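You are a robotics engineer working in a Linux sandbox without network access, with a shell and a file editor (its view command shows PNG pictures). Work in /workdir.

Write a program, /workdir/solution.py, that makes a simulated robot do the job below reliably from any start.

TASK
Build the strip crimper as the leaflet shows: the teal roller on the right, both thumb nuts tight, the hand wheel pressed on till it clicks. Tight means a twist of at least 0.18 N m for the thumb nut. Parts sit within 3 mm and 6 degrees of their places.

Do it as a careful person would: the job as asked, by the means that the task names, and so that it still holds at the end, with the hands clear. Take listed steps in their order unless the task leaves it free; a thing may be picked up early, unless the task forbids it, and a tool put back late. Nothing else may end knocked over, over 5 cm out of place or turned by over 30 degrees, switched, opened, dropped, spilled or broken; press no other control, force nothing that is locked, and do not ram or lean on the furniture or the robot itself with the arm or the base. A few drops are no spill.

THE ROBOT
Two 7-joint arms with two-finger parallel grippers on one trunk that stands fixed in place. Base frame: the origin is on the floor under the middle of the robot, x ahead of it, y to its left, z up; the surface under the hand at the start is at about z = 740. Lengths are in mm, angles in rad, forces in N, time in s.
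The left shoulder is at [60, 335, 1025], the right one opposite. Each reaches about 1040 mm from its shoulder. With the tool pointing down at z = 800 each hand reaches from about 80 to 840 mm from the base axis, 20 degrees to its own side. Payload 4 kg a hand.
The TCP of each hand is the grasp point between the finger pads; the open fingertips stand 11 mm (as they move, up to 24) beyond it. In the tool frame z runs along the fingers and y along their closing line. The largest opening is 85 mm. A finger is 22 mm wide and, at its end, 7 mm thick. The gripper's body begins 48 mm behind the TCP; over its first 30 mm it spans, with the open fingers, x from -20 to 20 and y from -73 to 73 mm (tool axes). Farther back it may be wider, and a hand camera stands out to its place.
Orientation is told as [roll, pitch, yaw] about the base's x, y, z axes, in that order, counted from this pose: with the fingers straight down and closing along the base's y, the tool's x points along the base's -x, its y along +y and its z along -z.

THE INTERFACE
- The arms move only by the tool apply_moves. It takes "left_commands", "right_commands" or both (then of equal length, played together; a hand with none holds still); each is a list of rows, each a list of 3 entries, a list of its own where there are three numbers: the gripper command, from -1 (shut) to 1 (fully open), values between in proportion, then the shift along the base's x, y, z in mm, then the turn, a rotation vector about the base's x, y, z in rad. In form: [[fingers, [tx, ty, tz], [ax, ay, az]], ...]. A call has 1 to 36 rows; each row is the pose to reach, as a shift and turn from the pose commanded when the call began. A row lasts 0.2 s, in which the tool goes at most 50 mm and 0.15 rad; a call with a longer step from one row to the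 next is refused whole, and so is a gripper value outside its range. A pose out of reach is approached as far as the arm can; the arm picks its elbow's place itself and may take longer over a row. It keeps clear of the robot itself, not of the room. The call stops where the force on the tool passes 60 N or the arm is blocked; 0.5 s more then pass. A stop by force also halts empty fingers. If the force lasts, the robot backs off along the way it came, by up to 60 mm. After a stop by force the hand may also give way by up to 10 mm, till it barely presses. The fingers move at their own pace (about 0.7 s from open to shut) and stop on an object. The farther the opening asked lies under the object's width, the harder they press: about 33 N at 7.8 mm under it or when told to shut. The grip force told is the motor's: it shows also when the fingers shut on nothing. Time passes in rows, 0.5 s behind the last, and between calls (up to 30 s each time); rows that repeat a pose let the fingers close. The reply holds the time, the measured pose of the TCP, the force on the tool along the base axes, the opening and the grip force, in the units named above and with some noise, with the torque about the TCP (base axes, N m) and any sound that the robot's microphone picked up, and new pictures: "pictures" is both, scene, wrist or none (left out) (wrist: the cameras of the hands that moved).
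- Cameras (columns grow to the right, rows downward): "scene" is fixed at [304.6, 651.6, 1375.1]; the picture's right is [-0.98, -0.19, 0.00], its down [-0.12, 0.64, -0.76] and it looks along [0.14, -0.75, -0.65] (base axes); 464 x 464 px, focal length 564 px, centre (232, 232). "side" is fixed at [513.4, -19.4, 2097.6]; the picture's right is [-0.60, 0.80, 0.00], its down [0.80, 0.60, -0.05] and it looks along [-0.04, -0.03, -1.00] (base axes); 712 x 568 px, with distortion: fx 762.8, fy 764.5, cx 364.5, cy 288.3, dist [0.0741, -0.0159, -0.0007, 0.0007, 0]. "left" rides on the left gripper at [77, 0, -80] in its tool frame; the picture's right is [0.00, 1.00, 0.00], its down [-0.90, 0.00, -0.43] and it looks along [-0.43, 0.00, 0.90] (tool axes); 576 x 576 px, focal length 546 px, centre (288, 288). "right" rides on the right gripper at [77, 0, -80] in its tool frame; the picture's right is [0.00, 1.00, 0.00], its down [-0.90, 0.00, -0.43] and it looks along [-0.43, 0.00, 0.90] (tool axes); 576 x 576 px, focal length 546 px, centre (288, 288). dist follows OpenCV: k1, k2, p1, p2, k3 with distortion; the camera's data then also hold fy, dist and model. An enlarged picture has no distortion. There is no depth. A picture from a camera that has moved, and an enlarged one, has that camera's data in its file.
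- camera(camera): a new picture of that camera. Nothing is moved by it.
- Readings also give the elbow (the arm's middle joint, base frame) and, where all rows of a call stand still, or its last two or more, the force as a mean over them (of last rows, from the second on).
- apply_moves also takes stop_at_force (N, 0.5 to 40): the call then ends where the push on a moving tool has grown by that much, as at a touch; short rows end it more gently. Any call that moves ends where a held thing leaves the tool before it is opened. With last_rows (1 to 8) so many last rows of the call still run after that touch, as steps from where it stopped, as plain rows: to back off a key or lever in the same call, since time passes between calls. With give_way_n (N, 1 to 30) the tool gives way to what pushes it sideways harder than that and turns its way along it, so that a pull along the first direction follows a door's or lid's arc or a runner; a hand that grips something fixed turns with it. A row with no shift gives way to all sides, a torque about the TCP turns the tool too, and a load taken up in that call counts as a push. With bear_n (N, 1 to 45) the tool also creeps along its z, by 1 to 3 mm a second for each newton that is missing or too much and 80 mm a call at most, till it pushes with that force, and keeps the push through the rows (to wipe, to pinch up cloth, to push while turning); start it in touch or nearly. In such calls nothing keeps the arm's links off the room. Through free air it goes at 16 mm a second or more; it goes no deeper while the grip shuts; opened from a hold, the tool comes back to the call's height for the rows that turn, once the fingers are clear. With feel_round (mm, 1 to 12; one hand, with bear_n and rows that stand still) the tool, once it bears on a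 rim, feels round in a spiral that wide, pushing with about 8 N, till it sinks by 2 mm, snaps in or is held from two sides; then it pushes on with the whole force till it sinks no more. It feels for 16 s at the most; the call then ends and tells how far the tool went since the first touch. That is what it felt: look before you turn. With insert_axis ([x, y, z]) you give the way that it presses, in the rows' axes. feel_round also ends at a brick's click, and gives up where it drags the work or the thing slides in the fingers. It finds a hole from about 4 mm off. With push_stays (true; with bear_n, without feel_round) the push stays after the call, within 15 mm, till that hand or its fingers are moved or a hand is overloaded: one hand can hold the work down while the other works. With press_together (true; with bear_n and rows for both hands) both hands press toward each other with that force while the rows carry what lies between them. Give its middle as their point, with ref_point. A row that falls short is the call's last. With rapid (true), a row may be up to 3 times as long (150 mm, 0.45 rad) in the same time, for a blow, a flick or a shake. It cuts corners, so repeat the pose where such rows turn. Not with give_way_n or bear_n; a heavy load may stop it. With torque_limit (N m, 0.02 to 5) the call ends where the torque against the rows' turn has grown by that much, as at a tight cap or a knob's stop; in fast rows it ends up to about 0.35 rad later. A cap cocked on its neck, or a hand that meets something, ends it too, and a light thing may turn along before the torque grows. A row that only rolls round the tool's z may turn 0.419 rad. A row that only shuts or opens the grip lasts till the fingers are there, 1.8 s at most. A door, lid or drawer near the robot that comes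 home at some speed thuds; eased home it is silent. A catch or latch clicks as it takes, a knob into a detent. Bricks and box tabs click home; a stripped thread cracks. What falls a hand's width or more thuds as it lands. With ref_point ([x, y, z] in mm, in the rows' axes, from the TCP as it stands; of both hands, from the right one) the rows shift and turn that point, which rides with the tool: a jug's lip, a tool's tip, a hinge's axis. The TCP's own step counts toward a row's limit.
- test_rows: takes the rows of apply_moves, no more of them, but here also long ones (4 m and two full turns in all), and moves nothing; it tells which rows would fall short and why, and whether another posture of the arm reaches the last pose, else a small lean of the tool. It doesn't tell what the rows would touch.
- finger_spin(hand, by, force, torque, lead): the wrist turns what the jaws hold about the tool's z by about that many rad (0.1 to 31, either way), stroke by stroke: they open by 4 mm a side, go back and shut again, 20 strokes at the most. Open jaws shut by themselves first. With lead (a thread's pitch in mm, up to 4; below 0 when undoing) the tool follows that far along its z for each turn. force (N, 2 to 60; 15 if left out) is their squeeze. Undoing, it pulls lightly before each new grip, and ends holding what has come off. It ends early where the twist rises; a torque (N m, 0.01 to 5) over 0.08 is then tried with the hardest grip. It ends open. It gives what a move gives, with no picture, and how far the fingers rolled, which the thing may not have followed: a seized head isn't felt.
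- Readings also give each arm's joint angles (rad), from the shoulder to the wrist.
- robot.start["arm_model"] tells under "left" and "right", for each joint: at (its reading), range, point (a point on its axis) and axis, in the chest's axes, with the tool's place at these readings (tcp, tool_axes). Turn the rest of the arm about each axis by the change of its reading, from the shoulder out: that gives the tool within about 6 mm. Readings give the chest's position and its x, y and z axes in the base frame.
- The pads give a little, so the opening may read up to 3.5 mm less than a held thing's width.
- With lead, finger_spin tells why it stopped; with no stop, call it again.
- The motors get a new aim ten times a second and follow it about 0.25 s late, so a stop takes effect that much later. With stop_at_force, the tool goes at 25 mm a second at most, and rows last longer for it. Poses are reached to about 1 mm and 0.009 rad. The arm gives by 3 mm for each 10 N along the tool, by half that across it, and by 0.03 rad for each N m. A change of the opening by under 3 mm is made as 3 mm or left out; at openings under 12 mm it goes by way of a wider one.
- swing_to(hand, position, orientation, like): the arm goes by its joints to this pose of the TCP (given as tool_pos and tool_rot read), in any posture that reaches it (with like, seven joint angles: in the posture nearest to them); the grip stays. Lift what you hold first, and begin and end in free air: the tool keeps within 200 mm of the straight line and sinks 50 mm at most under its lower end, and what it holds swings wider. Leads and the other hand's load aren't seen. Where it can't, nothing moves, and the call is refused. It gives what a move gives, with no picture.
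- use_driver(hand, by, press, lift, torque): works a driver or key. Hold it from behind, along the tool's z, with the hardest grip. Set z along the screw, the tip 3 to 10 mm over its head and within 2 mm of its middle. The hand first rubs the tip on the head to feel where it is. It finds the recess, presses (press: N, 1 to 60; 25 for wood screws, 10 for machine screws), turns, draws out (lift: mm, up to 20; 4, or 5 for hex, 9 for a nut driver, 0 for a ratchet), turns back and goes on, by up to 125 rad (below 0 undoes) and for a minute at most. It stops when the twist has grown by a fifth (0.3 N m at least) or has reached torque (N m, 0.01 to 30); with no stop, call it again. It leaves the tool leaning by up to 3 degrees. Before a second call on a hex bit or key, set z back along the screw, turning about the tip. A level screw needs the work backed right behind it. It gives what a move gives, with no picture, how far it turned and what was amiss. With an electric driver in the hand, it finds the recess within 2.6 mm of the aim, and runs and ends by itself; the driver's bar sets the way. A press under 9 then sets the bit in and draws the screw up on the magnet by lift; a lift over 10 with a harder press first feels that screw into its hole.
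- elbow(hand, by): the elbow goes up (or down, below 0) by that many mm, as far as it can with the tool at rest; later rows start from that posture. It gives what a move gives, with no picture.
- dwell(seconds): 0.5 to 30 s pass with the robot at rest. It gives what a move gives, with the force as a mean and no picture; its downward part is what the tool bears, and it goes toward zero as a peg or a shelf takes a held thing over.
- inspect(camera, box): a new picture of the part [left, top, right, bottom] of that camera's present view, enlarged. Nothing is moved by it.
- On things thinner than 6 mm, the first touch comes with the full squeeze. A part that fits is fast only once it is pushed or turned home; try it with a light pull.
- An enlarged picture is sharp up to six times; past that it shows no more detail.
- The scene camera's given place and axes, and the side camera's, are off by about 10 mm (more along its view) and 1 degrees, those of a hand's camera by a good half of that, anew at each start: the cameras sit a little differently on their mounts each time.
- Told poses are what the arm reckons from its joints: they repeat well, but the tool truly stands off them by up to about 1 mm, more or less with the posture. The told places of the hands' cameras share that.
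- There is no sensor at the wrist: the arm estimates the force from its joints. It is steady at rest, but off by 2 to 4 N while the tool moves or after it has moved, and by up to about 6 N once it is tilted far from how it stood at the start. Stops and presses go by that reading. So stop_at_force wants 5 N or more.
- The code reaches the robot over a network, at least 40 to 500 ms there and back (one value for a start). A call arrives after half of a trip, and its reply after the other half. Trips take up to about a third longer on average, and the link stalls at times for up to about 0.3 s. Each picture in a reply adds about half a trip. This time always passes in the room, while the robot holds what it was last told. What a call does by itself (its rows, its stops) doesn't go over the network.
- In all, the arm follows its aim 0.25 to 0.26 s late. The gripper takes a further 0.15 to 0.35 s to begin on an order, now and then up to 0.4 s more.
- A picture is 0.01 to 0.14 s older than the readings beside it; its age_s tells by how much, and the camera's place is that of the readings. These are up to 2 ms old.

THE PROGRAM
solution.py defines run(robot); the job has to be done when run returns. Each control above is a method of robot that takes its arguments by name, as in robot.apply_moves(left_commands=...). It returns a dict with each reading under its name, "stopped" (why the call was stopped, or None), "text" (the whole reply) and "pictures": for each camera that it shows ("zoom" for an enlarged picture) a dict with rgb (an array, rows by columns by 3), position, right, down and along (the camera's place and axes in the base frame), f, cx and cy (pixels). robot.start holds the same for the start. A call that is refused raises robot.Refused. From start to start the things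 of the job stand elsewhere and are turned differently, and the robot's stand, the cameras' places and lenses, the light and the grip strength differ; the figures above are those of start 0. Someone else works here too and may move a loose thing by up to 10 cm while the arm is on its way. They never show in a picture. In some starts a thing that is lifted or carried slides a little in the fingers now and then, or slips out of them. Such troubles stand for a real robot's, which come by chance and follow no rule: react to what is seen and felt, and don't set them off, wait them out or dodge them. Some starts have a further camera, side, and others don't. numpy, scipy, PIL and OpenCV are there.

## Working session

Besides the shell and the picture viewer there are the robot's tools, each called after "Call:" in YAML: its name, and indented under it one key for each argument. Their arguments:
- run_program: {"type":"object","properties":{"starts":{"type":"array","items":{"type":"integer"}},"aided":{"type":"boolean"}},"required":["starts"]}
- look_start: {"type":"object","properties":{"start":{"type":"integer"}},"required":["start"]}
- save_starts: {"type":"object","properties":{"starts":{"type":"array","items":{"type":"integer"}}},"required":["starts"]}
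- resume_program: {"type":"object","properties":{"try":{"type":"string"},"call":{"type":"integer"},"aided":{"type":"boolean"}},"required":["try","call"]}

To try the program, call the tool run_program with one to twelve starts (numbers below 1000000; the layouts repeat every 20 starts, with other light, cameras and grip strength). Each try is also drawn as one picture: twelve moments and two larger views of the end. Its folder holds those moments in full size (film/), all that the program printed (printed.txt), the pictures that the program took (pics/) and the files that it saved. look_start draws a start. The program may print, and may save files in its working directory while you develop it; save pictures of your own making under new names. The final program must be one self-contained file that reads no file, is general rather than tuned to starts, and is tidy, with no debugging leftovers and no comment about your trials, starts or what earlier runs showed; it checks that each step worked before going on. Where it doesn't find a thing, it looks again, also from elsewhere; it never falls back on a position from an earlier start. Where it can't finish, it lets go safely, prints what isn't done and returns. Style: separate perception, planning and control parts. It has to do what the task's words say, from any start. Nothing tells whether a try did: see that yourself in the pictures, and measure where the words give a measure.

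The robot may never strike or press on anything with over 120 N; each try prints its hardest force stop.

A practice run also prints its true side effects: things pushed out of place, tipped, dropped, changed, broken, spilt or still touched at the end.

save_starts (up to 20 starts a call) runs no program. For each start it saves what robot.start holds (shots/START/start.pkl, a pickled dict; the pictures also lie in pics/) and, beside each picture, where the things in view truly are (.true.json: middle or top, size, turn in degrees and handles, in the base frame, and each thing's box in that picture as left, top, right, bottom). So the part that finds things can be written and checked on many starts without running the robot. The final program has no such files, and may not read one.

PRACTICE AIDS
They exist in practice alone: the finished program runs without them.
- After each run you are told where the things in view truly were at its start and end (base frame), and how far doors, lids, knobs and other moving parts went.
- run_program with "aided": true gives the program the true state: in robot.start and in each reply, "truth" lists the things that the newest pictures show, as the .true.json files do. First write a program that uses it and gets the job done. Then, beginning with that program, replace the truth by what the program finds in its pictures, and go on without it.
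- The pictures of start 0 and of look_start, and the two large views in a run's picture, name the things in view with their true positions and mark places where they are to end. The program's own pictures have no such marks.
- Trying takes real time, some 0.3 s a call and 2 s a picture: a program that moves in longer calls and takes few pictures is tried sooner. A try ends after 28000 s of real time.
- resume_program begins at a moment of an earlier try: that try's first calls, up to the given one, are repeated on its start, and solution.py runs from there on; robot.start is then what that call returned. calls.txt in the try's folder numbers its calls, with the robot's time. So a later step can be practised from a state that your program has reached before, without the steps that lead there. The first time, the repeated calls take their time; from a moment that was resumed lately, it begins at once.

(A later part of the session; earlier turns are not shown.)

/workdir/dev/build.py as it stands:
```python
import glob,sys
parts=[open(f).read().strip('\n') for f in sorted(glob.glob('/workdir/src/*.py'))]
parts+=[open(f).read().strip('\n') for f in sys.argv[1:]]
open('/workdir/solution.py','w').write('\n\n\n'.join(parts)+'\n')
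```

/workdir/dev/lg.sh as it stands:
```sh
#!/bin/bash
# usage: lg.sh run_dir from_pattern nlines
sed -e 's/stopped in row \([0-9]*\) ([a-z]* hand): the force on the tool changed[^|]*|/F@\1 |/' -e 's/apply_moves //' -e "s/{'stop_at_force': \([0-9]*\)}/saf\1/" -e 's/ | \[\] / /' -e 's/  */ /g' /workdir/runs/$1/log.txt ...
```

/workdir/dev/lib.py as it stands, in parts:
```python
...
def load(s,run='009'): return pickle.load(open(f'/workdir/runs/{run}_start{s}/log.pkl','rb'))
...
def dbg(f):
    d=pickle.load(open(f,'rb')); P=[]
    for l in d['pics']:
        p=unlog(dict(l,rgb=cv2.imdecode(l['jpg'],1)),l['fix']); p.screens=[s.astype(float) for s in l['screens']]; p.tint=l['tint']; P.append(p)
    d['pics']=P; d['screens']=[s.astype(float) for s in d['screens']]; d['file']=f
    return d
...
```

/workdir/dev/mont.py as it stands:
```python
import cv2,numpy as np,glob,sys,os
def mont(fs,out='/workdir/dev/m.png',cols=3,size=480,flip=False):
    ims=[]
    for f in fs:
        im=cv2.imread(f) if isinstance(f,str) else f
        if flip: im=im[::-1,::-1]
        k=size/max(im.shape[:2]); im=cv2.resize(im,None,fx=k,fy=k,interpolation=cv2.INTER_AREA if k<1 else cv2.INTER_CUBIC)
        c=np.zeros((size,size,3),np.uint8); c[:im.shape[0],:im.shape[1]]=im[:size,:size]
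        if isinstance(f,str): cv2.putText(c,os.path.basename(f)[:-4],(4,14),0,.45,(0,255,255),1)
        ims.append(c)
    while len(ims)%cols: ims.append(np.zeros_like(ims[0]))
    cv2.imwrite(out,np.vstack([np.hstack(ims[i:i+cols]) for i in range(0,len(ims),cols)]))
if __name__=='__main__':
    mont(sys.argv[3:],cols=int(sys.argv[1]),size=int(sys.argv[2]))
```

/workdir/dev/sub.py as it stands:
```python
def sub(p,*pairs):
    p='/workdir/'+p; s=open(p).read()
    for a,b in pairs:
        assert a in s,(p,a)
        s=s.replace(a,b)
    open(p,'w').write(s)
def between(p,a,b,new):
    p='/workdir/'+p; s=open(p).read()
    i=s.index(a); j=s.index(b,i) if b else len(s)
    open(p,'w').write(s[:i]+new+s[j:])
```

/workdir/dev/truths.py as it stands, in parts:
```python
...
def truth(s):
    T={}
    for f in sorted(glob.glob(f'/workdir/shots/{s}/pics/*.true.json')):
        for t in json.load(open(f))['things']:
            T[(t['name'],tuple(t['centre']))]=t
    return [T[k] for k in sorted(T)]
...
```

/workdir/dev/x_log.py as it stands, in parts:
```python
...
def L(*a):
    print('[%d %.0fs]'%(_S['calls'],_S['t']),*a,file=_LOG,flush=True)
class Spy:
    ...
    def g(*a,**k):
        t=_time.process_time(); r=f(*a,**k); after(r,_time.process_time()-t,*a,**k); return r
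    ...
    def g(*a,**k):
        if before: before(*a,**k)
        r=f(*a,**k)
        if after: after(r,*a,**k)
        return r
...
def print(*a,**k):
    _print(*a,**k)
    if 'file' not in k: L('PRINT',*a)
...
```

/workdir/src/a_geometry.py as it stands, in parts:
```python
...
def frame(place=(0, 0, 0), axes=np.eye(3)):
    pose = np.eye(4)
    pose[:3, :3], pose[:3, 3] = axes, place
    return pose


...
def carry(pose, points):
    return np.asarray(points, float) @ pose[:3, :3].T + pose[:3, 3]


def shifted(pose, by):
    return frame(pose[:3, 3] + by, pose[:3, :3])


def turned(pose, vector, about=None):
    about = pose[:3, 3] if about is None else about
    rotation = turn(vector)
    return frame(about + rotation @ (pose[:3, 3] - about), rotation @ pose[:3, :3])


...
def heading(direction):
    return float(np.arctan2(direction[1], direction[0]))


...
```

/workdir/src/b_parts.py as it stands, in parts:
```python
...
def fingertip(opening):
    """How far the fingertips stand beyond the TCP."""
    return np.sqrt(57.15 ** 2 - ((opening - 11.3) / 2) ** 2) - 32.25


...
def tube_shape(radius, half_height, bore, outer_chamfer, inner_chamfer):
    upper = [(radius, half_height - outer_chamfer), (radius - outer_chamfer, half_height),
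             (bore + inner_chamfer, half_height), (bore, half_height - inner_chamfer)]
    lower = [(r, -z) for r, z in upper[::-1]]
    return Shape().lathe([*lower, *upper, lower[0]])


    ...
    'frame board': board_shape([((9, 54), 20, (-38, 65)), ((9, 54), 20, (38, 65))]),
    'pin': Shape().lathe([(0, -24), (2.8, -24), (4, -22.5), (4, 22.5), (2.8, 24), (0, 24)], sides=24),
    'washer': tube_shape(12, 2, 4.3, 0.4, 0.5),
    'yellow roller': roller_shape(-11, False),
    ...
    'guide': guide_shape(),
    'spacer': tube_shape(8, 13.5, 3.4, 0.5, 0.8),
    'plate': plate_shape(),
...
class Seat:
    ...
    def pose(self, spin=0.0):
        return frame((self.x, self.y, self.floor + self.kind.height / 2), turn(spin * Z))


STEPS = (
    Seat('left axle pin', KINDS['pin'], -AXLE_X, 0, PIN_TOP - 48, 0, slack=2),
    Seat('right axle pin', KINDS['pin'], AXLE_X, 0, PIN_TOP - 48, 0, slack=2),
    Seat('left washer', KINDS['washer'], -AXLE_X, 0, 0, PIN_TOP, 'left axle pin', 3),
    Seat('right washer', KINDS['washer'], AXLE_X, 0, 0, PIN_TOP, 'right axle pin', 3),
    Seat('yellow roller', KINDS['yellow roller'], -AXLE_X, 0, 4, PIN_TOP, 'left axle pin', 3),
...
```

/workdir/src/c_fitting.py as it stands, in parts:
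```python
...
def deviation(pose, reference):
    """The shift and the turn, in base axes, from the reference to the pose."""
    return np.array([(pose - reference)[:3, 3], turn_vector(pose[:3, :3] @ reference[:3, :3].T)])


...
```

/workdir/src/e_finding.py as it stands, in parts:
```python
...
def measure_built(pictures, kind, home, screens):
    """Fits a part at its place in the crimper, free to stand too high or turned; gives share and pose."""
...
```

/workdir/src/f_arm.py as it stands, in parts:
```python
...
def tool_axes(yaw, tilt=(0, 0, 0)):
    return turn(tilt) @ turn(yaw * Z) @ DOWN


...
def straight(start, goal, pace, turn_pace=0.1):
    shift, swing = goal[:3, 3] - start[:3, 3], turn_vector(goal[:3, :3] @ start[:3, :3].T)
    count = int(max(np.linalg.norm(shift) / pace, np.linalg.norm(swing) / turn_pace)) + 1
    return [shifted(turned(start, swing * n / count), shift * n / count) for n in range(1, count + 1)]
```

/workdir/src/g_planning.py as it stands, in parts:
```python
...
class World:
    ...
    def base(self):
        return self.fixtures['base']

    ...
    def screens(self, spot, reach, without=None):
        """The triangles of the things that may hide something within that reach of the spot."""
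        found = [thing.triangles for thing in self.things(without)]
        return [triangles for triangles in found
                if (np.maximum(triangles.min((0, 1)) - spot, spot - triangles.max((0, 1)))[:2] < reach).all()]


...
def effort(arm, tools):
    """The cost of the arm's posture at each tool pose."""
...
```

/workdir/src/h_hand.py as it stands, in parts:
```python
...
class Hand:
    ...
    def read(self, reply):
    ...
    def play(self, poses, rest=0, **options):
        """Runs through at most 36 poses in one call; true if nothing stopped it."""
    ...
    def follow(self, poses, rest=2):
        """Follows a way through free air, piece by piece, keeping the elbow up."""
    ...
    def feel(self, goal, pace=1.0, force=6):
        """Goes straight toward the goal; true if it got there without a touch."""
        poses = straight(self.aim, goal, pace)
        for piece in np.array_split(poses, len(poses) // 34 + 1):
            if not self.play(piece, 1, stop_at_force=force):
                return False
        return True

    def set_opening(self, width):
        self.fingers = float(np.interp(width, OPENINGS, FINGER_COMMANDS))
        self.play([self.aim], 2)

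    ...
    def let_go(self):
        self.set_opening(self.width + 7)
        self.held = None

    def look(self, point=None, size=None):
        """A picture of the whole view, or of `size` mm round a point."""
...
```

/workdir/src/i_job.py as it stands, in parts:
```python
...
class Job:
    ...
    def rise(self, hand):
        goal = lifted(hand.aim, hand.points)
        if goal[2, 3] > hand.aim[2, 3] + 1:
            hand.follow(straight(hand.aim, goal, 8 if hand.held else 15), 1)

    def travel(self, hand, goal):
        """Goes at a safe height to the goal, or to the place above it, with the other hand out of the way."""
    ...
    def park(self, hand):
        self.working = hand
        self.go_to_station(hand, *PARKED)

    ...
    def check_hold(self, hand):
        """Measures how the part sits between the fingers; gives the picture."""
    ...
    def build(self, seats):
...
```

View /workdir/start0/pics/000_side.png

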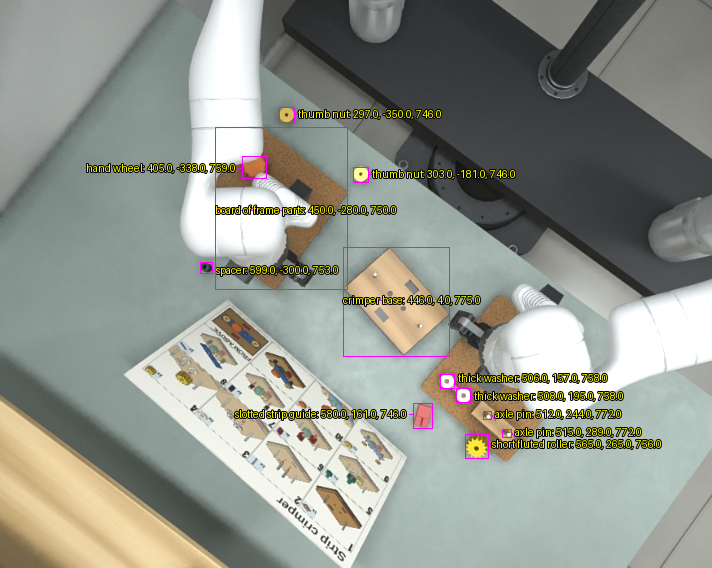

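```bash
cd /workdir && ls runs/002_start0/pics runs/003_start0/pics | tr '\n' ' '; cat dev/t10.py; tail -8 runs/011_start3/calls.txt | cut -c1-200; sed -n 540,548p runs/011_start3/calls.txt | cut -c1-200
```

```text
runs/002_start0/pics: 000_left.json 000_left.png 000_right.json 000_right.png 000_scene.json 000_scene.png 000_side.json 000_side.png 003_right.json 003_right.png 004_zoom.json 004_zoom.png 006_zoom.json 006_zoom.png 007_zoom.json 007_zoom.png 008_zoom.json 008_zoom.png 009_zoom.json 009_zoom.png 010_zoom.json 010_zoom.png 011_zoom.json 011_zoom.png 012_zoom.json 012_zoom.png 013_zoom.json 013_zoom.png 016_right.json 016_right.png 018_right.json 018_right.png 019_zoom.json 019_zoom.png  runs/003_start0/pics: 000_left.json 000_left.png 000_right.json 000_right.png 000_scene.json 000_scene.png 000_side.json 000_side.png 003_zoom.json 003_zoom.png 006_zoom.json 006_zoom.png 008_zoom.json 008_zoom.png 010_zoom.json 010_zoom.png 013_zoom.json 013_zoom.png 015_zoom.json 015_zoom.png 018_zoom.json 018_zoom.png 020_zoom.json 020_zoom.png 022_zoom.json 022_zoom.png 025_zoom.json 025_zoom.png 027_zoom.json 027_zoom.png 030_zoom.json 030_zoom.png 034_zoom.json 034_zoom.png 036_zoom.json 036_zoom.png 038_zoom.json 038_zoom.png 041_zoom.json 041_zoom.png 043_zoom.json 043_zoom.png 047_zoom.json 047_zoom.png 049_zoom.json 049_zoom.png 052_zoom.json 052_zoom.png 054_zoom.json 054_zoom.png 059_zoom.json 059_zoom.png from lib import *
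import re
def firsts(kind):
    out=[]
    for run in sorted(glob.glob('/workdir/runs/01[0-9]_start*')):
        prev='';st=None
        for f in sorted(glob.glob(run+'/d*.pkl')):
            if 'held_'+kind.replace(' ','-') in f:
                if 'confirm' in prev: st=dbg(f)['start']
                d=dbg(f); d['start']=st
                if abs(st[2,2])>.9: out.append(d)
            prev=f
    return out
def test(D,shape,tag):
    R=[]
    for d in D:
        p=d['pics'][0]; s=p.tool@d['start']; Q=s
        for i in range(2): Q=fit_pose([p],shape,Q,[3,.5,3,.005,.01,.01],[1.2,.7,.4,.3],axes=p.tool[:3,:3])
        R.append([edge_score([p],shape,Q,.15),(Q-s)[:3,3]@unit(s[:3,3]-p.eye)])
    R=np.array(R); print(tag,len(R),'share %.3f along %.2f sd %.2f'%(R[:,0].mean(),np.median(R[:,1]),R[:,1].std()),flush=True)
if __name__=='__main__':
  D=firsts('spacer')
  for a in((8,13.5,3.4,.5,.8),(8,13.5,3.4,.6,.8),(8,13.5,3.4,.4,.8),(8,13.5,3.3,.5,.8),(8,13.5,3.3,.5,1),(8,13.5,3.4,.5,.6),(8,13.5,3.5,.5,.8),(8,13.35,3.4,.5,.8),(8,13.25,3.3,.5,.9)): test(D,tube_shape(*a),a)
  D=firsts('washer')[:30]
  for a in((12,2,4.3,.4,.5),(12,2,4.3,.5,.5),(12,2,4.3,.3,.5),(12,2,4.3,.4,.3),(12,2,4.3,.4,.8),(12,2,4.4,.4,.5),(12,2,4.3,.5,.01)): test(D,tube_shape(*a),a)
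  D=firsts('pin')[:30]
  for r,c in((2.8,1.5),(2.9,1.5),(2.8,1.2),(2.7,1.5),(3,1)): test(D,Shape().lathe([(0,-24),(r,-24),(4,c-24),(4,24-c),(r,24),(0,24)],sides=24),(r,c))
  for k in('yellow roller','teal roller','guide','plate','nut','wheel'): test(firsts(k)[:20],KINDS[k].shape,k)
569 1384.8 s apply_moves
570 1387.3 s apply_moves
571 1390.3 s apply_moves
572 1391.6 s apply_moves
573 1393.3 s apply_moves
574 1393.5 s inspect
575 1396.8 s apply_moves
576 1398.9 s apply_moves
540 1214.8 s finger_spin
541 1286.9 s finger_spin
542 1336.6 s finger_spin
543 1338.3 s apply_moves
544 1339.6 s apply_moves
545 1341.5 s apply_moves
546 1341.8 s inspect
547 1346.1 s apply_moves
548 1349.2 s apply_moves
```

```bash
cd /workdir && python dev/mont.py 3 520 runs/002_start0/pics/00[6-9]_zoom.png runs/002_start0/pics/01[0-3]_zoom.png runs/002_start0/pics/004_zoom.png
```

```text
(no output)
```

View /workdir/dev/m.png

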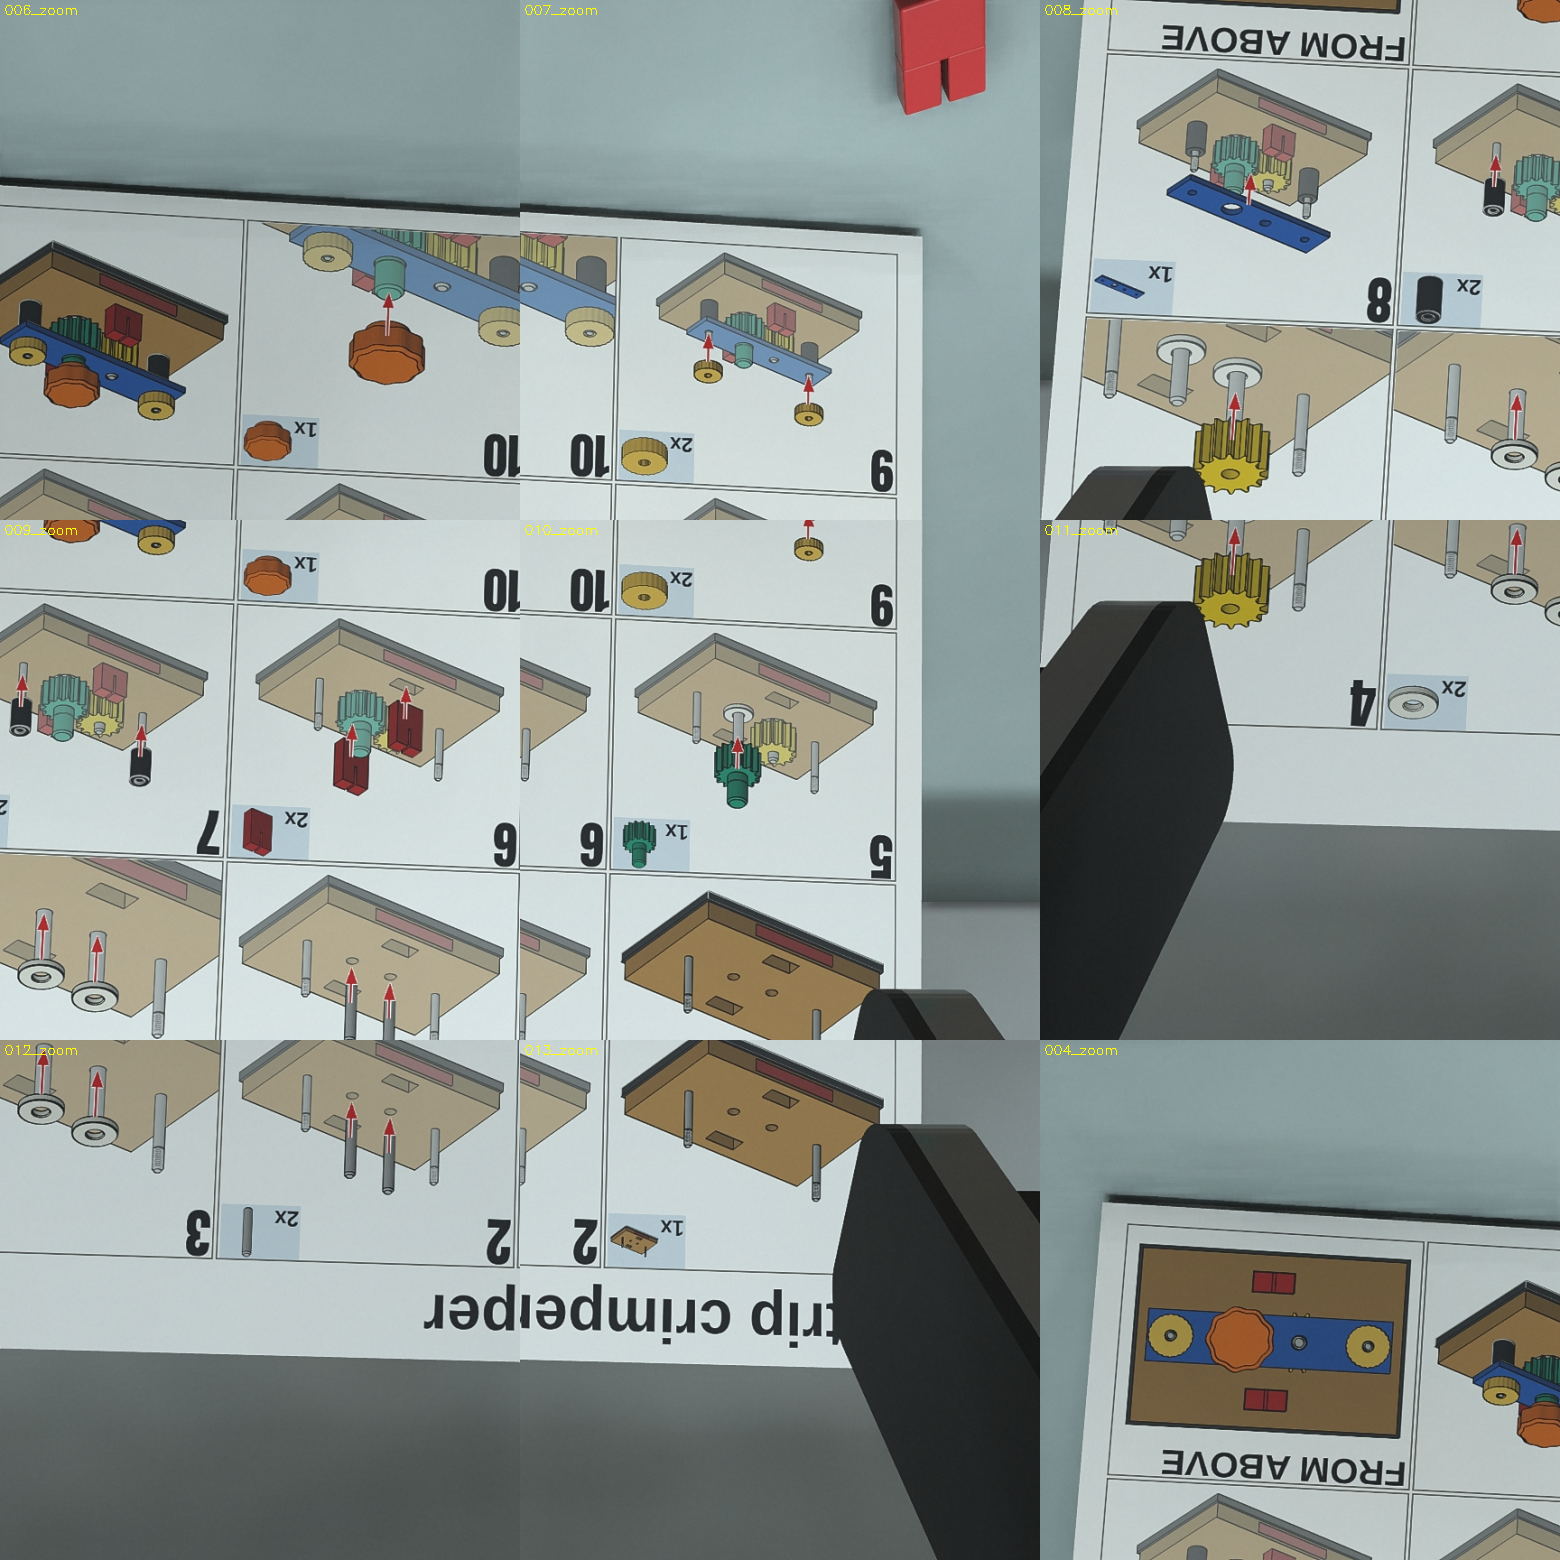

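```bash
cd /workdir && python - <<'E'
import sys; sys.path.insert(0,'dev')
from sub import *
sub('src/b_parts.py',("tube_shape(12, 2, 4.3, 0.4, 0.5)","tube_shape(12, 2, 4.4, 0.4, 0.5)"),("tube_shape(8, 13.5, 3.4, 0.5, 0.8)","tube_shape(8, 13.5, 3.4, 0.4, 0.8)"),("[(0, -24), (2.8, -24), (4, -22.5), (4, 22.5), (2.8, 24), (0, 24)]","[(0, -24), (2.9, -24), (4, -22.5), (4, 22.5), (2.9, 24), (0, 24)]"))
E
cat > dev/x_wheel.py <<'E'
RESUME='/workdir/runs/011_start3/state_546.pkl'
def press_on(self, hand, seat):
    hand.play([hand.aim], 6, bear_n=15); hand.aim=hand.pose
    L('after 15',hand.pose[:3,3]); self.check_hold(hand)
    hand.let_go(); self.rise(hand)
    home=self.home(seat,0)
    hand.set_opening(60)
    measure_built([hand.look(home[:3,3],100)],seat.kind,home,self.world.screens(home[:3,3],40))
    hand.set_opening(0)
    top=frame(carry(home,(0,0,11+fingertip(0))),hand.aim[:3,:3])
    hand.follow(straight(hand.aim,shifted(top,20*Z),5))
    hand.feel(shifted(top,-3*Z),1.5)
    L('touch',hand.pose[2,3]-top[2,3])
    for n in (15,20,25,30,35,40,45):
        hand.play([hand.aim],6,bear_n=n); hand.aim=hand.pose
        L('bear',n,hand.pose[2,3]-top[2,3],hand.force)
        if 'click' in hand.reply['text']: print(hand.reply['text']); break
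    hand.follow(straight(hand.aim,shifted(top,20*Z),5))
    hand.width=50
Job.press_on=press_on
def resumed(job):
    job.build([s for s in STEPS if s.label not in job.world.built])
    hand=job.working
    for seat in STEPS[-3:-1]:
        home=job.home(seat,0)
        yaw=heading(job.world.base[:,0])+np.pi/2
        goal=min((frame(carry(home,(0,0,-2+fingertip(26))),tool_axes(yaw+k*np.pi)) for k in (0,1)),key=lambda g:effort(hand.arm,g[None])[0])
        job.travel(hand,goal); hand.set_opening(38); hand.feel(goal,2); hand.set_opening(0)
        hand.read(job.robot.dwell(seconds=1)); L('nut grip',hand.opening,hand.reply[hand.side+'_torque'],hand.reply[hand.side+'_finger_force'])
        p0=hand.pose
        for k in range(14):
            hand.play([turned(hand.aim,-0.012*Z)],3)
            t=hand.reply[hand.side+'_torque']
            L('turn',k,round(deviation(hand.pose,p0)[1,2],4),t,hand.force)
            if abs(t[2])>0.4: break
        hand.set_opening(38); job.rise(hand)
    job.park(job.working)
E
python dev/build.py dev/x_log.py dev/x_wheel.py && python -c "import solution"; rm -f log.txt
```

```text
(no output)
```

Call:
resume_program:
  try: "011_start3"
  call: 546

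```text
start 3: the program ran to its end; ended at 1426 s after 44 calls; force stops 0; side effects: none; picture: runs/012_start3/film.png
truly, at the start (base frame, mm): crimper base middle [486.0, -63.0, 775.0], turned -94.0 degrees; axle pin middle [502.0, 247.0, 772.0], turned -100.0 degrees; thick washer middle [485.0, 155.0, 758.0], turned -100.0 degrees; spacer middle [323.0, -326.0, 748.0], turned -82.0 degrees; slotted strip guide middle [362.0, 262.0, 767.0], turned -100.0 degrees; axle pin middle [494.0, 203.0, 772.0], turned -100.0 degrees; thick washer middle [479.0, 117.0, 758.0], turned -100.0 degrees; spacer middle [445.0, -303.0, 761.0], turned -83.0 degrees; slotted strip guide middle [597.0, 278.0, 759.0], turned 46.0 degrees; short fluted roller middle [403.0, 275.0, 759.0], turned 171.0 degrees; necked fluted roller middle [408.0, 112.0, 771.0], turned 20.0 degrees; top plate middle [517.0, -310.0, 762.0], turned -83.0 degrees; thumb nut middle [296.0, -153.0, 746.0], turned 172.0 degrees; thumb nut middle [290.0, -369.0, 746.0], turned -170.0 degrees; hand wheel middle [414.0, -381.0, 759.0], turned -83.0 degrees; board of rollers middle [422.0, 200.0, 751.0], turned -100.0 degrees
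truly, at the end (base frame, mm): crimper base middle [479.0, -73.0, 775.0], turned -96.0 degrees; axle pin middle [477.0, -91.0, 773.0], turned -147.0 degrees; thick washer middle [477.0, -91.0, 766.0], turned -85.0 degrees; spacer middle [473.0, -131.0, 777.0], turned 134.0 degrees; slotted strip guide middle [450.0, -70.0, 778.0], turned 84.0 degrees; axle pin middle [481.0, -56.0, 773.0], turned -126.0 degrees; thick washer middle [480.0, -56.0, 766.0], turned -66.0 degrees; spacer middle [486.0, -16.0, 777.0], turned -29.0 degrees; slotted strip guide middle [515.0, -78.0, 768.0], turned 84.0 degrees; short fluted roller middle [480.0, -56.0, 779.0], turned 107.0 degrees; necked fluted roller middle [476.0, -91.0, 791.0], turned 47.0 degrees; top plate middle [479.0, -74.0, 793.0], turned -96.0 degrees; thumb nut middle [486.0, -16.0, 802.0], turned 170.0 degrees; thumb nut middle [473.0, -131.0, 802.0], turned -121.0 degrees; hand wheel middle [476.0, -91.0, 816.0], turned -37.0 degrees; crimper leaflet middle [719.0, -90.0, 873.0], turned -96.0 degrees
hand wheel: the right arm fell short
hand wheel: the right arm fell short
Traceback (most recent call last):
  File "solution.py", line 1791, in run
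    job.relief=Relief(w); resumed(job)
                          ~~~~~~~^^^^^
  File "solution.py", line 1825, in resumed
    job.travel(hand,goal); hand.set_opening(38); hand.feel(goal,2); hand.set_opening(0)
    ~~~~~~~~~~^^^^^^^^^^^
  File "solution.py", line 1394, in travel
    hand.follow(route(hand.arm, self.relief, hand.aim, hand.roll, lifted(goal, points), points, 25 if hand.held else 38))
    ~~~~~~~~~~~^^^^^^^^^^^^^^^^^^^^^^^^^^^^^^^^^^^^^^^^^^^^^^^^^^^^^^^^^^^^^^^^^^^^^^^^^^^^^^^^^^^^^^^^^^^^^^^^^^^^^^^^^^
  File "solution.py", line 1292, in follow
    raise Setback(f'the {self.side} arm fell short')
<run_path>.Setback: the right arm fell short
```

```bash
cd /workdir && cat runs/012_start3/log.txt | cut -c1-420 | head -50; cat runs/012_start3/calls.txt | tail -48 | head -20; wc solution.py
```

```text
[546 0s] ===== hand wheel
[546 0s] pick right wheel [ 415.03 -380.51  758.46] cost 1.7 open 52 yaw,tilt (3.09, array([ 0., -0.,  0.]))
[553 1357s] d001 confirm wheel 0.83 [ 0.33 -0.52  0.12 -0.03 -0.01  0.11]
[555 1360s] d002 confirm wheel 0.77 [-0.05  0.1   0.19 -0.03  0.08 -0.01]
[557 1366s] take True 38.8 39.4
[559 1369s] d003 held wheel 0.78 [-0.2  -0.02 20.57] d [-0.51 -0.02 -0.51 -0.    0.19 -0.  ] 0s
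[562 1375s] d004 held wheel 0.79 [-0.1  -0.01 20.47] d [ 0.1   0.   -0.1  -0.01  0.09  0.02] 0s
[563 1375s] d005 base 0.83 [487.4  -63.59 763.25] d [ 0.8  -0.95 -0.29 -0.13 -0.03  0.03]
[564 1377s] feel True off home [-0.5   1.05 21.24  0.09 -0.14 -0.74] F [-0.1 -0.5  1.2]
[566 1378s] d006 held wheel 0.79 [-0.04 -0.01 20.39] d [ 0.06  0.   -0.07 -0.01  0.05  0.02] 0s
[567 1378s] d007 base 0.75 [487.29 -63.6  763.5 ] d [-0.11 -0.01  0.25 -0.13 -0.08  0.04]
[569 1384s]     apply_moves {'stop_at_force': 6} | stopped in row 9 (right hand): the force on the tool changed by as muc | [] F [1.2, -1.2, 1.6] T [0.13, 0.36, -0.06] P [485.3, -80.8, 843.8] w 38.8
[569 1384s] feel False off home [ 0.28  0.19 12.05  0.12 -0.2   0.16] F [ 1.2 -1.2  1.6]
[570 1386s]     apply_moves {'bear_n': 15} |  | [] F [-2.0, -3.2, 14.9] T [0.02, 0.5, -0.08] P [485.7, -80.6, 843.4] w 38.8
[570 1386s] after 15 [486.71 -80.47 843.53]
[571 1386s] d008 held wheel 0.74 [ 0.15 -0.06 20.25] d [ 0.2  -0.05 -0.15 -0.01 -0.37 -0.01] 0s
[575 1391s] d009 built wheel 0.82 d [ 0.13 -0.01  5.49  0.22 -0.39 -0.31]
[578 1399s]     apply_moves {'stop_at_force': 6} | stopped in row 12 (right hand): the force on the tool changed by as mu | [] F [2.3, 0.1, 2.4] T [0.0, 0.54, 0.09] P [484.3, -81.0, 844.3] w 38.8
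[578 1399s] touch -2.7093463028916176
[579 1401s]     apply_moves {'bear_n': 15} |  | [] F [0.9, -0.6, 13.8] T [-0.04, 0.56, 0.06] P [485.4, -80.8, 843.8] w 38.8
[579 1401s] bear 15 -3.2093463028916176 [ 0.58 -0.96 12.77]
[580 1403s]     apply_moves {'bear_n': 20} |  | ['heard: snap'] F [-1.2, -2.5, 19.7] T [-0.11, 0.57, 0.05] P [485.4, -80.7, 842.9] w 38.8
[580 1403s] bear 20 -4.109346302891595 [-0.94 -2.13 18.88]
[581 1405s]     apply_moves {'bear_n': 25} |  | [] F [-2.7, -2.5, 24.9] T [-0.08, 0.58, 0.06] P [485.5, -80.7, 842.9] w 38.8
[581 1405s] bear 25 -4.109346302891595 [-2.55 -2.62 24.33]
[582 1407s]     apply_moves {'bear_n': 30} |  | [] F [-4.0, -2.6, 28.7] T [-0.14, 0.55, 0.03] P [485.7, -80.4, 840.8] w 38.8
[582 1407s] bear 30 -6.209346302891618 [-3.87 -2.85 28.19]
[583 1409s]     apply_moves {'bear_n': 35} |  | [] F [-1.7, -0.1, 24.7] T [-0.33, 0.33, -0.08] P [487.6, -79.2, 827.6] w 38.8
[583 1409s] bear 35 -19.40934630289155 [-2.73 -1.77 27.01]
[584 1412s]     apply_moves {'bear_n': 40} |  | [] F [-4.0, -3.0, 39.8] T [-0.01, 0.54, -0.03] P [488.3, -78.5, 818.7] w 38.4
[584 1412s] bear 40 -28.309346302891527 [-2.77 -1.99 34.41]
[585 1414s]     apply_moves {'bear_n': 45} |  | [] F [-5.0, -3.7, 43.6] T [-0.04, 0.59, -0.01] P [488.3, -78.5, 818.6] w 38.4
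[585 1414s] bear 45 -28.40934630289155 [-5.18 -3.81 44.19]
[586 1417s] PRINT hand wheel: the right arm fell short
[586 1417s] RECOVER
[589 1424s] PRINT hand wheel: the right arm fell short
[590 1426s] PRINT Traceback (most recent call last):
  File "solution.py", line 1791, in run
    job.relief=Relief(w); resumed(job)
                          ~~~~~~~^^^^^
  File "solution.py", line 1825, in resumed
    job.travel(hand,goal); hand.set_opening(38); hand.feel(goal,2); hand.set_opening(0)
    ~~~~~~~~~~^^^^^^^^^^^
  File "solution.py", line 1394, in travel
    hand.follow(route(hand.arm, self.relief, hand.aim, hand.roll, lifted(goal, points), points, 25 if hand.held else 38))
    ~~~~~~~~~~~^^^^^^^^^^^^^^^^^^^^^^^^^^^^^^^^^^^^^^^^^^^^^^^^^^^^^^^^^^^^^^^^^^^^^^^^^^^^^^^^^^^^^^^^^^^^^^^^^^^^^^^^^^
  File "solution.py", line 1292, in follow
    raise Setback(f'the {self.side} arm fell short')
<run_path>.Setback: the right arm fell short

543 1338.3 s apply_moves
544 1339.6 s apply_moves
545 1341.5 s apply_moves
546 1341.8 s inspect
547 1345.7 s apply_moves
548 1348.8 s apply_moves
549 1351.1 s apply_moves
550 1353.4 s apply_moves
551 1355.3 s apply_moves
552 1357.3 s apply_moves
553 1357.5 s inspect
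554 1360.5 s apply_moves
555 1360.7 s inspect
556 1363.8 s apply_moves
557 1366.2 s apply_moves
558 1369.3 s apply_moves
559 1369.5 s inspect
560 1373.1 s apply_moves
561 1374.6 s apply_moves
562 1374.8 s inspect
 1834 10120 90584 solution.py
```

View /workdir/runs/012_start3/film.png

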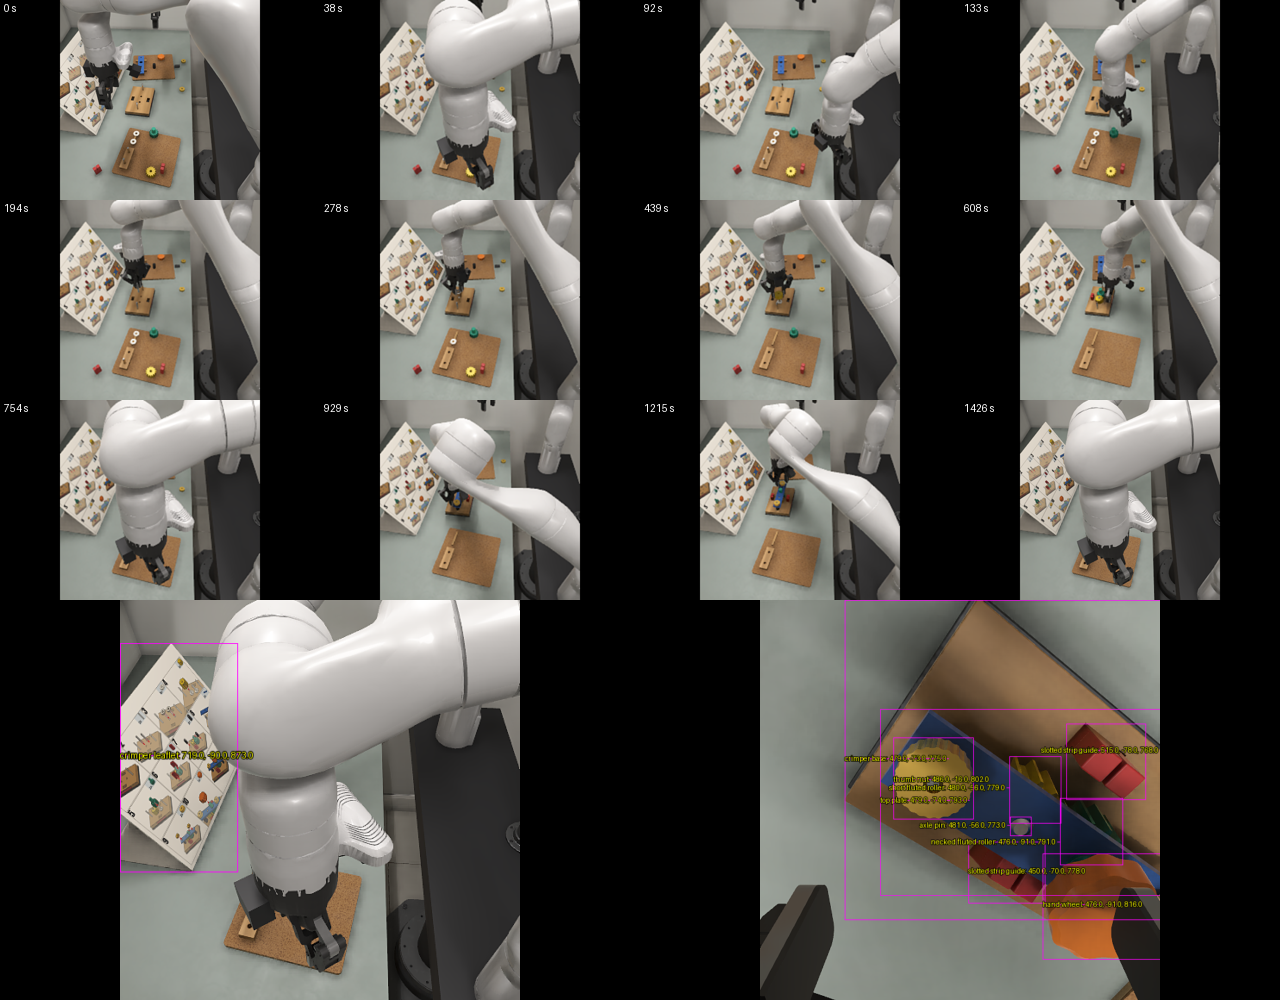

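```bash
cd /workdir && cat > /tmp/a.py <<'E'
import sys; sys.path.insert(0,'/workdir/dev')
from lib import *
for f in sorted(glob.glob('/workdir/runs/012_start3/d00[6-9]*.pkl')):
    d=dbg(f); print(f[-25:],d['pics'][0].tool[:3,3],d['pose'][:3,3])
E
python /tmp/a.py; grep -h -o "\[[^]]*measured one[^]]*\]" runs/01*/log.txt | sed 's/[0-9.]\+/N/g' | sort | uniq -c | sort -rn | head; grep -h -o "\['[^]]*\]" runs/01*/log.txt | sed 's/[0-9.]\+/N/g' | sort | uniq -c | sort -rn | cut -c1-400 | head -20; cut -d'|' -f2 runs/01*/log.txt | grep -v '^\[' | sed 's/[0-9.]\+/N/g' | sort | uniq -c | sort -rn | cut -c1-400 | head -20
```

```text
tart3/d006_held_wheel.pkl [485.427 -80.152 853.066] [485.429 -80.168 832.671]
/012_start3/d007_base.pkl [484.538 -78.863 860.964] [487.29  -63.6   763.503]
tart3/d008_held_wheel.pkl [486.65  -80.436 843.367] [486.767 -80.323 823.121]
art3/d009_built_wheel.pkl [486.123 -81.029 844.351] [486.155 -80.893 816.978]
     24 ['left hand out of reach, approached as far as the arm can: row N']
     17 ['right hand out of reach, approached as far as the arm can: row N']
     15 ['fingers rolled: N', 'strokes: N']
      6 ['the right tool went since the first touch: [-N, -N, -N]
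      3 ['the left tool went since the first touch: [N, N, -N]
      2 ['the right tool went since the first touch: [-N, -N, N]
      1 ['the right tool went since the first touch: [N, -N, N]
      1 ['the right tool went since the first touch: [-N, N, -N]
      1 ['the left tool went since the first touch: [N, N, N]
      1 ['the left tool went since the first touch: [N, -N, -N]
      1 ['the left tool went since the first touch: [-N, N, N]
      1 ['heard: thud']
      1 ['heard: snap']
     70   
     45  stopped in row N (left hand): the force on the tool changed by as muc 
     17  stopped in row N (right hand): the force on the tool changed by as mu 
      9  stopped in row N (right hand): the force on the tool changed by as muc 
      6  stopped in row N (right hand): it sank and bears again, or is held from two sides; the commanded pose is now the measured one 
      6  stopped in row N (left hand): the force on the tool changed by as much 
      5  the twist at the wrist rose to the torque asked for 
      3   File "solutionNpy", line N, in run
      2 
      1 <run_path>NSetback: the right arm fell short
      1 <run_path>NSetback: the frame board was not found
      1  stopped in row N (left hand): the held thing left the tool; the commanded pose is now the measured one 
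      1  stopped in row N (left hand): it sank and bears again, or is held from two sides; the commanded pose is now the measured one 
      1   File "solutionNpy", line N, in travel
      1   File "solutionNpy", line N, in survey
      1   File "solutionNpy", line N, in resumed
      1   File "solutionNpy", line N, in prepare
      1   File "solutionNpy", line N, in map_table
      1   File "solutionNpy", line N, in follow
      1     ~~~~~~~~~~~~~~^^^^^^^^^^
```

```bash
cd /workdir && cat dev/truths.py; python - <<'E'
import sys,json,glob; sys.path.insert(0,'dev')
for s in range(20):
    T={}
    for f in glob.glob(f'shots/{s}/pics/*.true.json'):
        d=json.load(open(f))
        for t in (d if isinstance(d,list) else d.get('things',d)):
            m=t.get('middle') or t.get('top')
            T[(t['name'],tuple(m))]=t
    out=[]
    for (n,m),t in sorted(T.items()):
        if 'board' in n or 'leaflet' in n or 'base' in n: continue
        if m[2]<757 or (n.startswith(('slotted','necked')) and m[2]<765): out.append('%s(%d,%d,%d)'%(n.split()[-1] if 'roller' not in n else n.split()[0],*m))
    print(s,' '.join(out))
E
```

```text
import json,glob,pickle
def truth(s):
    T={}
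    for f in sorted(glob.glob(f'/workdir/shots/{s}/pics/*.true.json')):
        for t in json.load(open(f))['things']:
            T[(t['name'],tuple(t['centre']))]=t
    return [T[k] for k in sorted(T)]
if __name__=='__main__':
  for s in range(20):
    d=pickle.load(open(f'/workdir/shots/{s}/start.pkl','rb'))
    print('==',s,list(d['pictures']),d['left_tool_pos'],d['right_tool_pos'],d['chest position'],d['left_tool_rot'])
    for t in truth(s):
        print('  ',t['name'][:14],[int(v) for v in t['centre']],[int(v) for v in t['size']],int(t['yaw']),t['tilt'],end=';')
    print()Traceback (most recent call last):
  File "<stdin>", line 8, in <module>
TypeError: 'NoneType' object is not iterable
```

```bash
cd /workdir && dev/lg.sh 011_start8 '===== left spacer' 60 200 | grep -v -e ' base ' | cut -c1-170 | head -50; grep -h "PRINT" runs/01[01]_start*/log.txt | cut -c1-150
```

```text
[313 521s] ===== left spacer
[313 521s] pick right spacer [ 445.91 -265.06 760.79] cost 3.6 open 29 yaw,tilt (-2.88, array([ 0., -0., 0.]))
[320 536s] d079 confirm spacer 0.71 [-0.9 0.15 -0.01 -0.04 0.03 -0.35]
[322 539s] d080 confirm spacer 0.61 [ 0.1 0.06 -0.04 -0.01 -0.01 -0.19]
[324 544s] take True 15.8 16.0
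[326 547s] d081 held spacer 0.36 [-0.53 -0.02 21.81] d [ 0.26 -0.02 0.21 0. -0.05 0. ] 0s
[329 552s] d082 held spacer 0.43 [-0.54 -0.03 21.82] d [ 0.25 -0.03 0.22 0. -0.03 0. ] 0s
[331 555s] feel True off home [-0.24 0.71 51.48 0.07 -0.05 0.19] F [-1. -1.2 2.2]
[333 556s] d084 held spacer 0.43 [-0.56 -0.04 21.86] d [-0.03 -0.01 0.05 0.02 -0.02 0. ] 0s
[337 571s] saf6 | F@26 F [-1.5, -2.0, 1.2] T [0.47, -0.37, 0.55] P [440.0, 43.9, 798.4] w 15.8
[337 571s] feel False off home [-0.1 -0.2 -0.4 0.05 -0.04 -0.33] F [-1.5 -2. 1.2]
[341 576s] d086 built spacer 0.65 d [-0.16 -0.04 0.19 -0.43 0.12 0.38]
[341 576s] ===== right spacer
[341 576s] pick right spacer [ 577.29 -361.66 747.03] cost 20.0 open 29 yaw,tilt (-3.12, array([-0., 0., 0.]))
[346 584s] d087 confirm spacer 0.52 [-0.54 0.57 -0.02 -0. 0.02 0.35]
[348 588s] d088 confirm spacer 0.48 [-0.09 -0.08 -0.02 0.01 -0.03 -0.05]
[350 593s] take True 15.5 16.0
[352 596s] d089 held spacer 0.50 [-6.72 -0.04 20.84] d [-0.03 -0.04 0.13 0. 0.01 0.05] 0s
[352 596s] set_down [ 600. -360. 748.] 90.0
[354 598s] d090 held spacer 0.69 [-0.65 0.62 17.73] d [ 6.07 0.66 -3.11 0. -31.92 -0.04] 0s
[356 605s] saf5 | F@5 F [1.5, 1.2, 0.3] T [-0.28, 0.0, 0.14] P [591.3, -359.8, 774.1] w 15.5
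[364 616s] d091 part spacer 0.55 [ 598.13 -359.17 747.97] tilt 89.3 1s
[364 616s] pick right spacer [ 598.13 -359.17 747.97] cost 19.7 open 29 yaw,tilt (-3.14, array([-0., 0., 0.]))
[367 621s] d092 confirm spacer 0.53 [ 0.21 0.1 -0.04 -0. 0.01 0.5 ]
[369 625s] d093 confirm spacer 0.52 [-0.02 0. -0.08 -0. -0.03 -0.08]
[371 630s] take True 15.5 16.0
[373 633s] d094 held spacer 0.74 [ 4.88 0.03 16.35] d [ 5.08 0.03 -4.67 0.08 -30.01 0.44] 0s
[373 633s] PRINT right spacer: there is no place to set the spacer down
[373 633s] RECOVER
[378 642s] elbow {'hand': 'right', 'by': 200} | | ['right hand out of reach, approached as far as the arm can: row 1'] F [0.5, -1.2, 0.4] T [0.45, 0.01, 0.09] P [420.3, -
[396 668s] elbow {'hand': 'left', 'by': 200} | | ['left hand out of reach, approached as far as the arm can: row 1'] F [-1.1, -0.6, 0.5] T [0.19, -0.35, -0.04] P [356.1, 
[407 679s] slabs [('roller board', 0.71, [441.0, 228.0], -90), ('frame board', 0.52, [451.0, -280.0], -90), ('base', 0.59, [462.0, -10.0], -68)]
[416 698s] d095 part plate 0.90 [ 515.43 -280.3 762.4 ] tilt 0.1 1s
[416 698s] ===== right spacer
[416 698s] PRINT right spacer: there is no place to set the spacer down
[195 354s] PRINT right washer: the fingers missed the washer
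[248 448s] PRINT right washer: the left arm was stopped: stopped in row 11 (left hand): the held thing left the tool; the commanded pose is now the me
[286 510s] PRINT right washer: no washer was found
[321 568s] PRINT right washer: no washer was found
[295 650s] PRINT far strip guide: the far strip guide does not go home
[371 854s] PRINT far strip guide: the far strip guide does not go home
[415 946s] PRINT far strip guide: the guide slipped out of the fingers
[518 1201s] PRINT far strip guide: the far strip guide does not go home
[186 332s] PRINT right washer: there is no place to set the washer down
[215 374s] PRINT right washer: there is no place to set the washer down
[191 321s] PRINT right washer: there is no place to set the washer down
[462 1127s] PRINT hand wheel: the fingers met something beside the wheel
[511 1204s] PRINT hand wheel: the fingers met something beside the wheel
[42 55s] PRINT Traceback (most recent call last):
[408 699s] PRINT left thumb nut: the fingers missed the nut
[475 980s] PRINT right thumb nut: no nut was found
[516 1040s] PRINT right thumb nut: no nut was found
[373 633s] PRINT right spacer: there is no place to set the spacer down
[416 698s] PRINT right spacer: there is no place to set the spacer down
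```

```bash
cd /workdir && python - <<'E'
import sys; sys.path.insert(0,'dev')
from truths import truth
for s in range(20):
    out=[]
    for t in truth(s):
        n=t['name']; m=[int(v) for v in t['centre']]
        if 'board' in n or 'leaflet' in n: continue
        if 'base' in n: out.append('BASE%s y%d'%(m[:2],t['yaw'])); continue
        if t['tilt']>3: out.append('%s%s t%d'%(n.split()[-1] if 'roller' not in n else n.split()[0],m,t['tilt']))
    print(s,' '.join(out))
E
```

```text
0 BASE[446, 4] y-102 short[565, 265, 756] t18 guide[580, 161, 746] t90
1 BASE[385, 16] y-122
2 BASE[435, -127] y-69
3 BASE[486, -63] y-94 spacer[323, -326, 748] t90
4 BASE[477, 15] y-96 short[571, 354, 756] t18 nut[333, -195, 751] t42
5 BASE[390, -125] y-64 short[270, 246, 755] t16
6 BASE[485, -177] y-86 short[499, 191, 756] t18
7 BASE[568, -17] y-65 short[673, 221, 756] t16 nut[432, -321, 750] t39
8 BASE[462, -10] y-68 spacer[577, -361, 748] t90
9 BASE[557, -1] y-115 short[582, 337, 757] t21
10 BASE[510, -100] y-94 nut[390, -252, 751] t49
11 BASE[485, 33] y-100 spacer[376, -300, 748] t90
12 BASE[478, 16] y-87
13 BASE[482, -46] y-101 guide[356, 154, 746] t90 nut[382, -283, 750] t40
14 BASE[570, -23] y-80
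15 BASE[471, -55] y-128 guide[359, 294, 746] t90
16 BASE[435, -27] y-113
17 BASE[409, -70] y-97 short[495, 273, 757] t22
18 BASE[455, -14] y-73 nut[333, -253, 751] t42
19 BASE[387, 5] y-98
```

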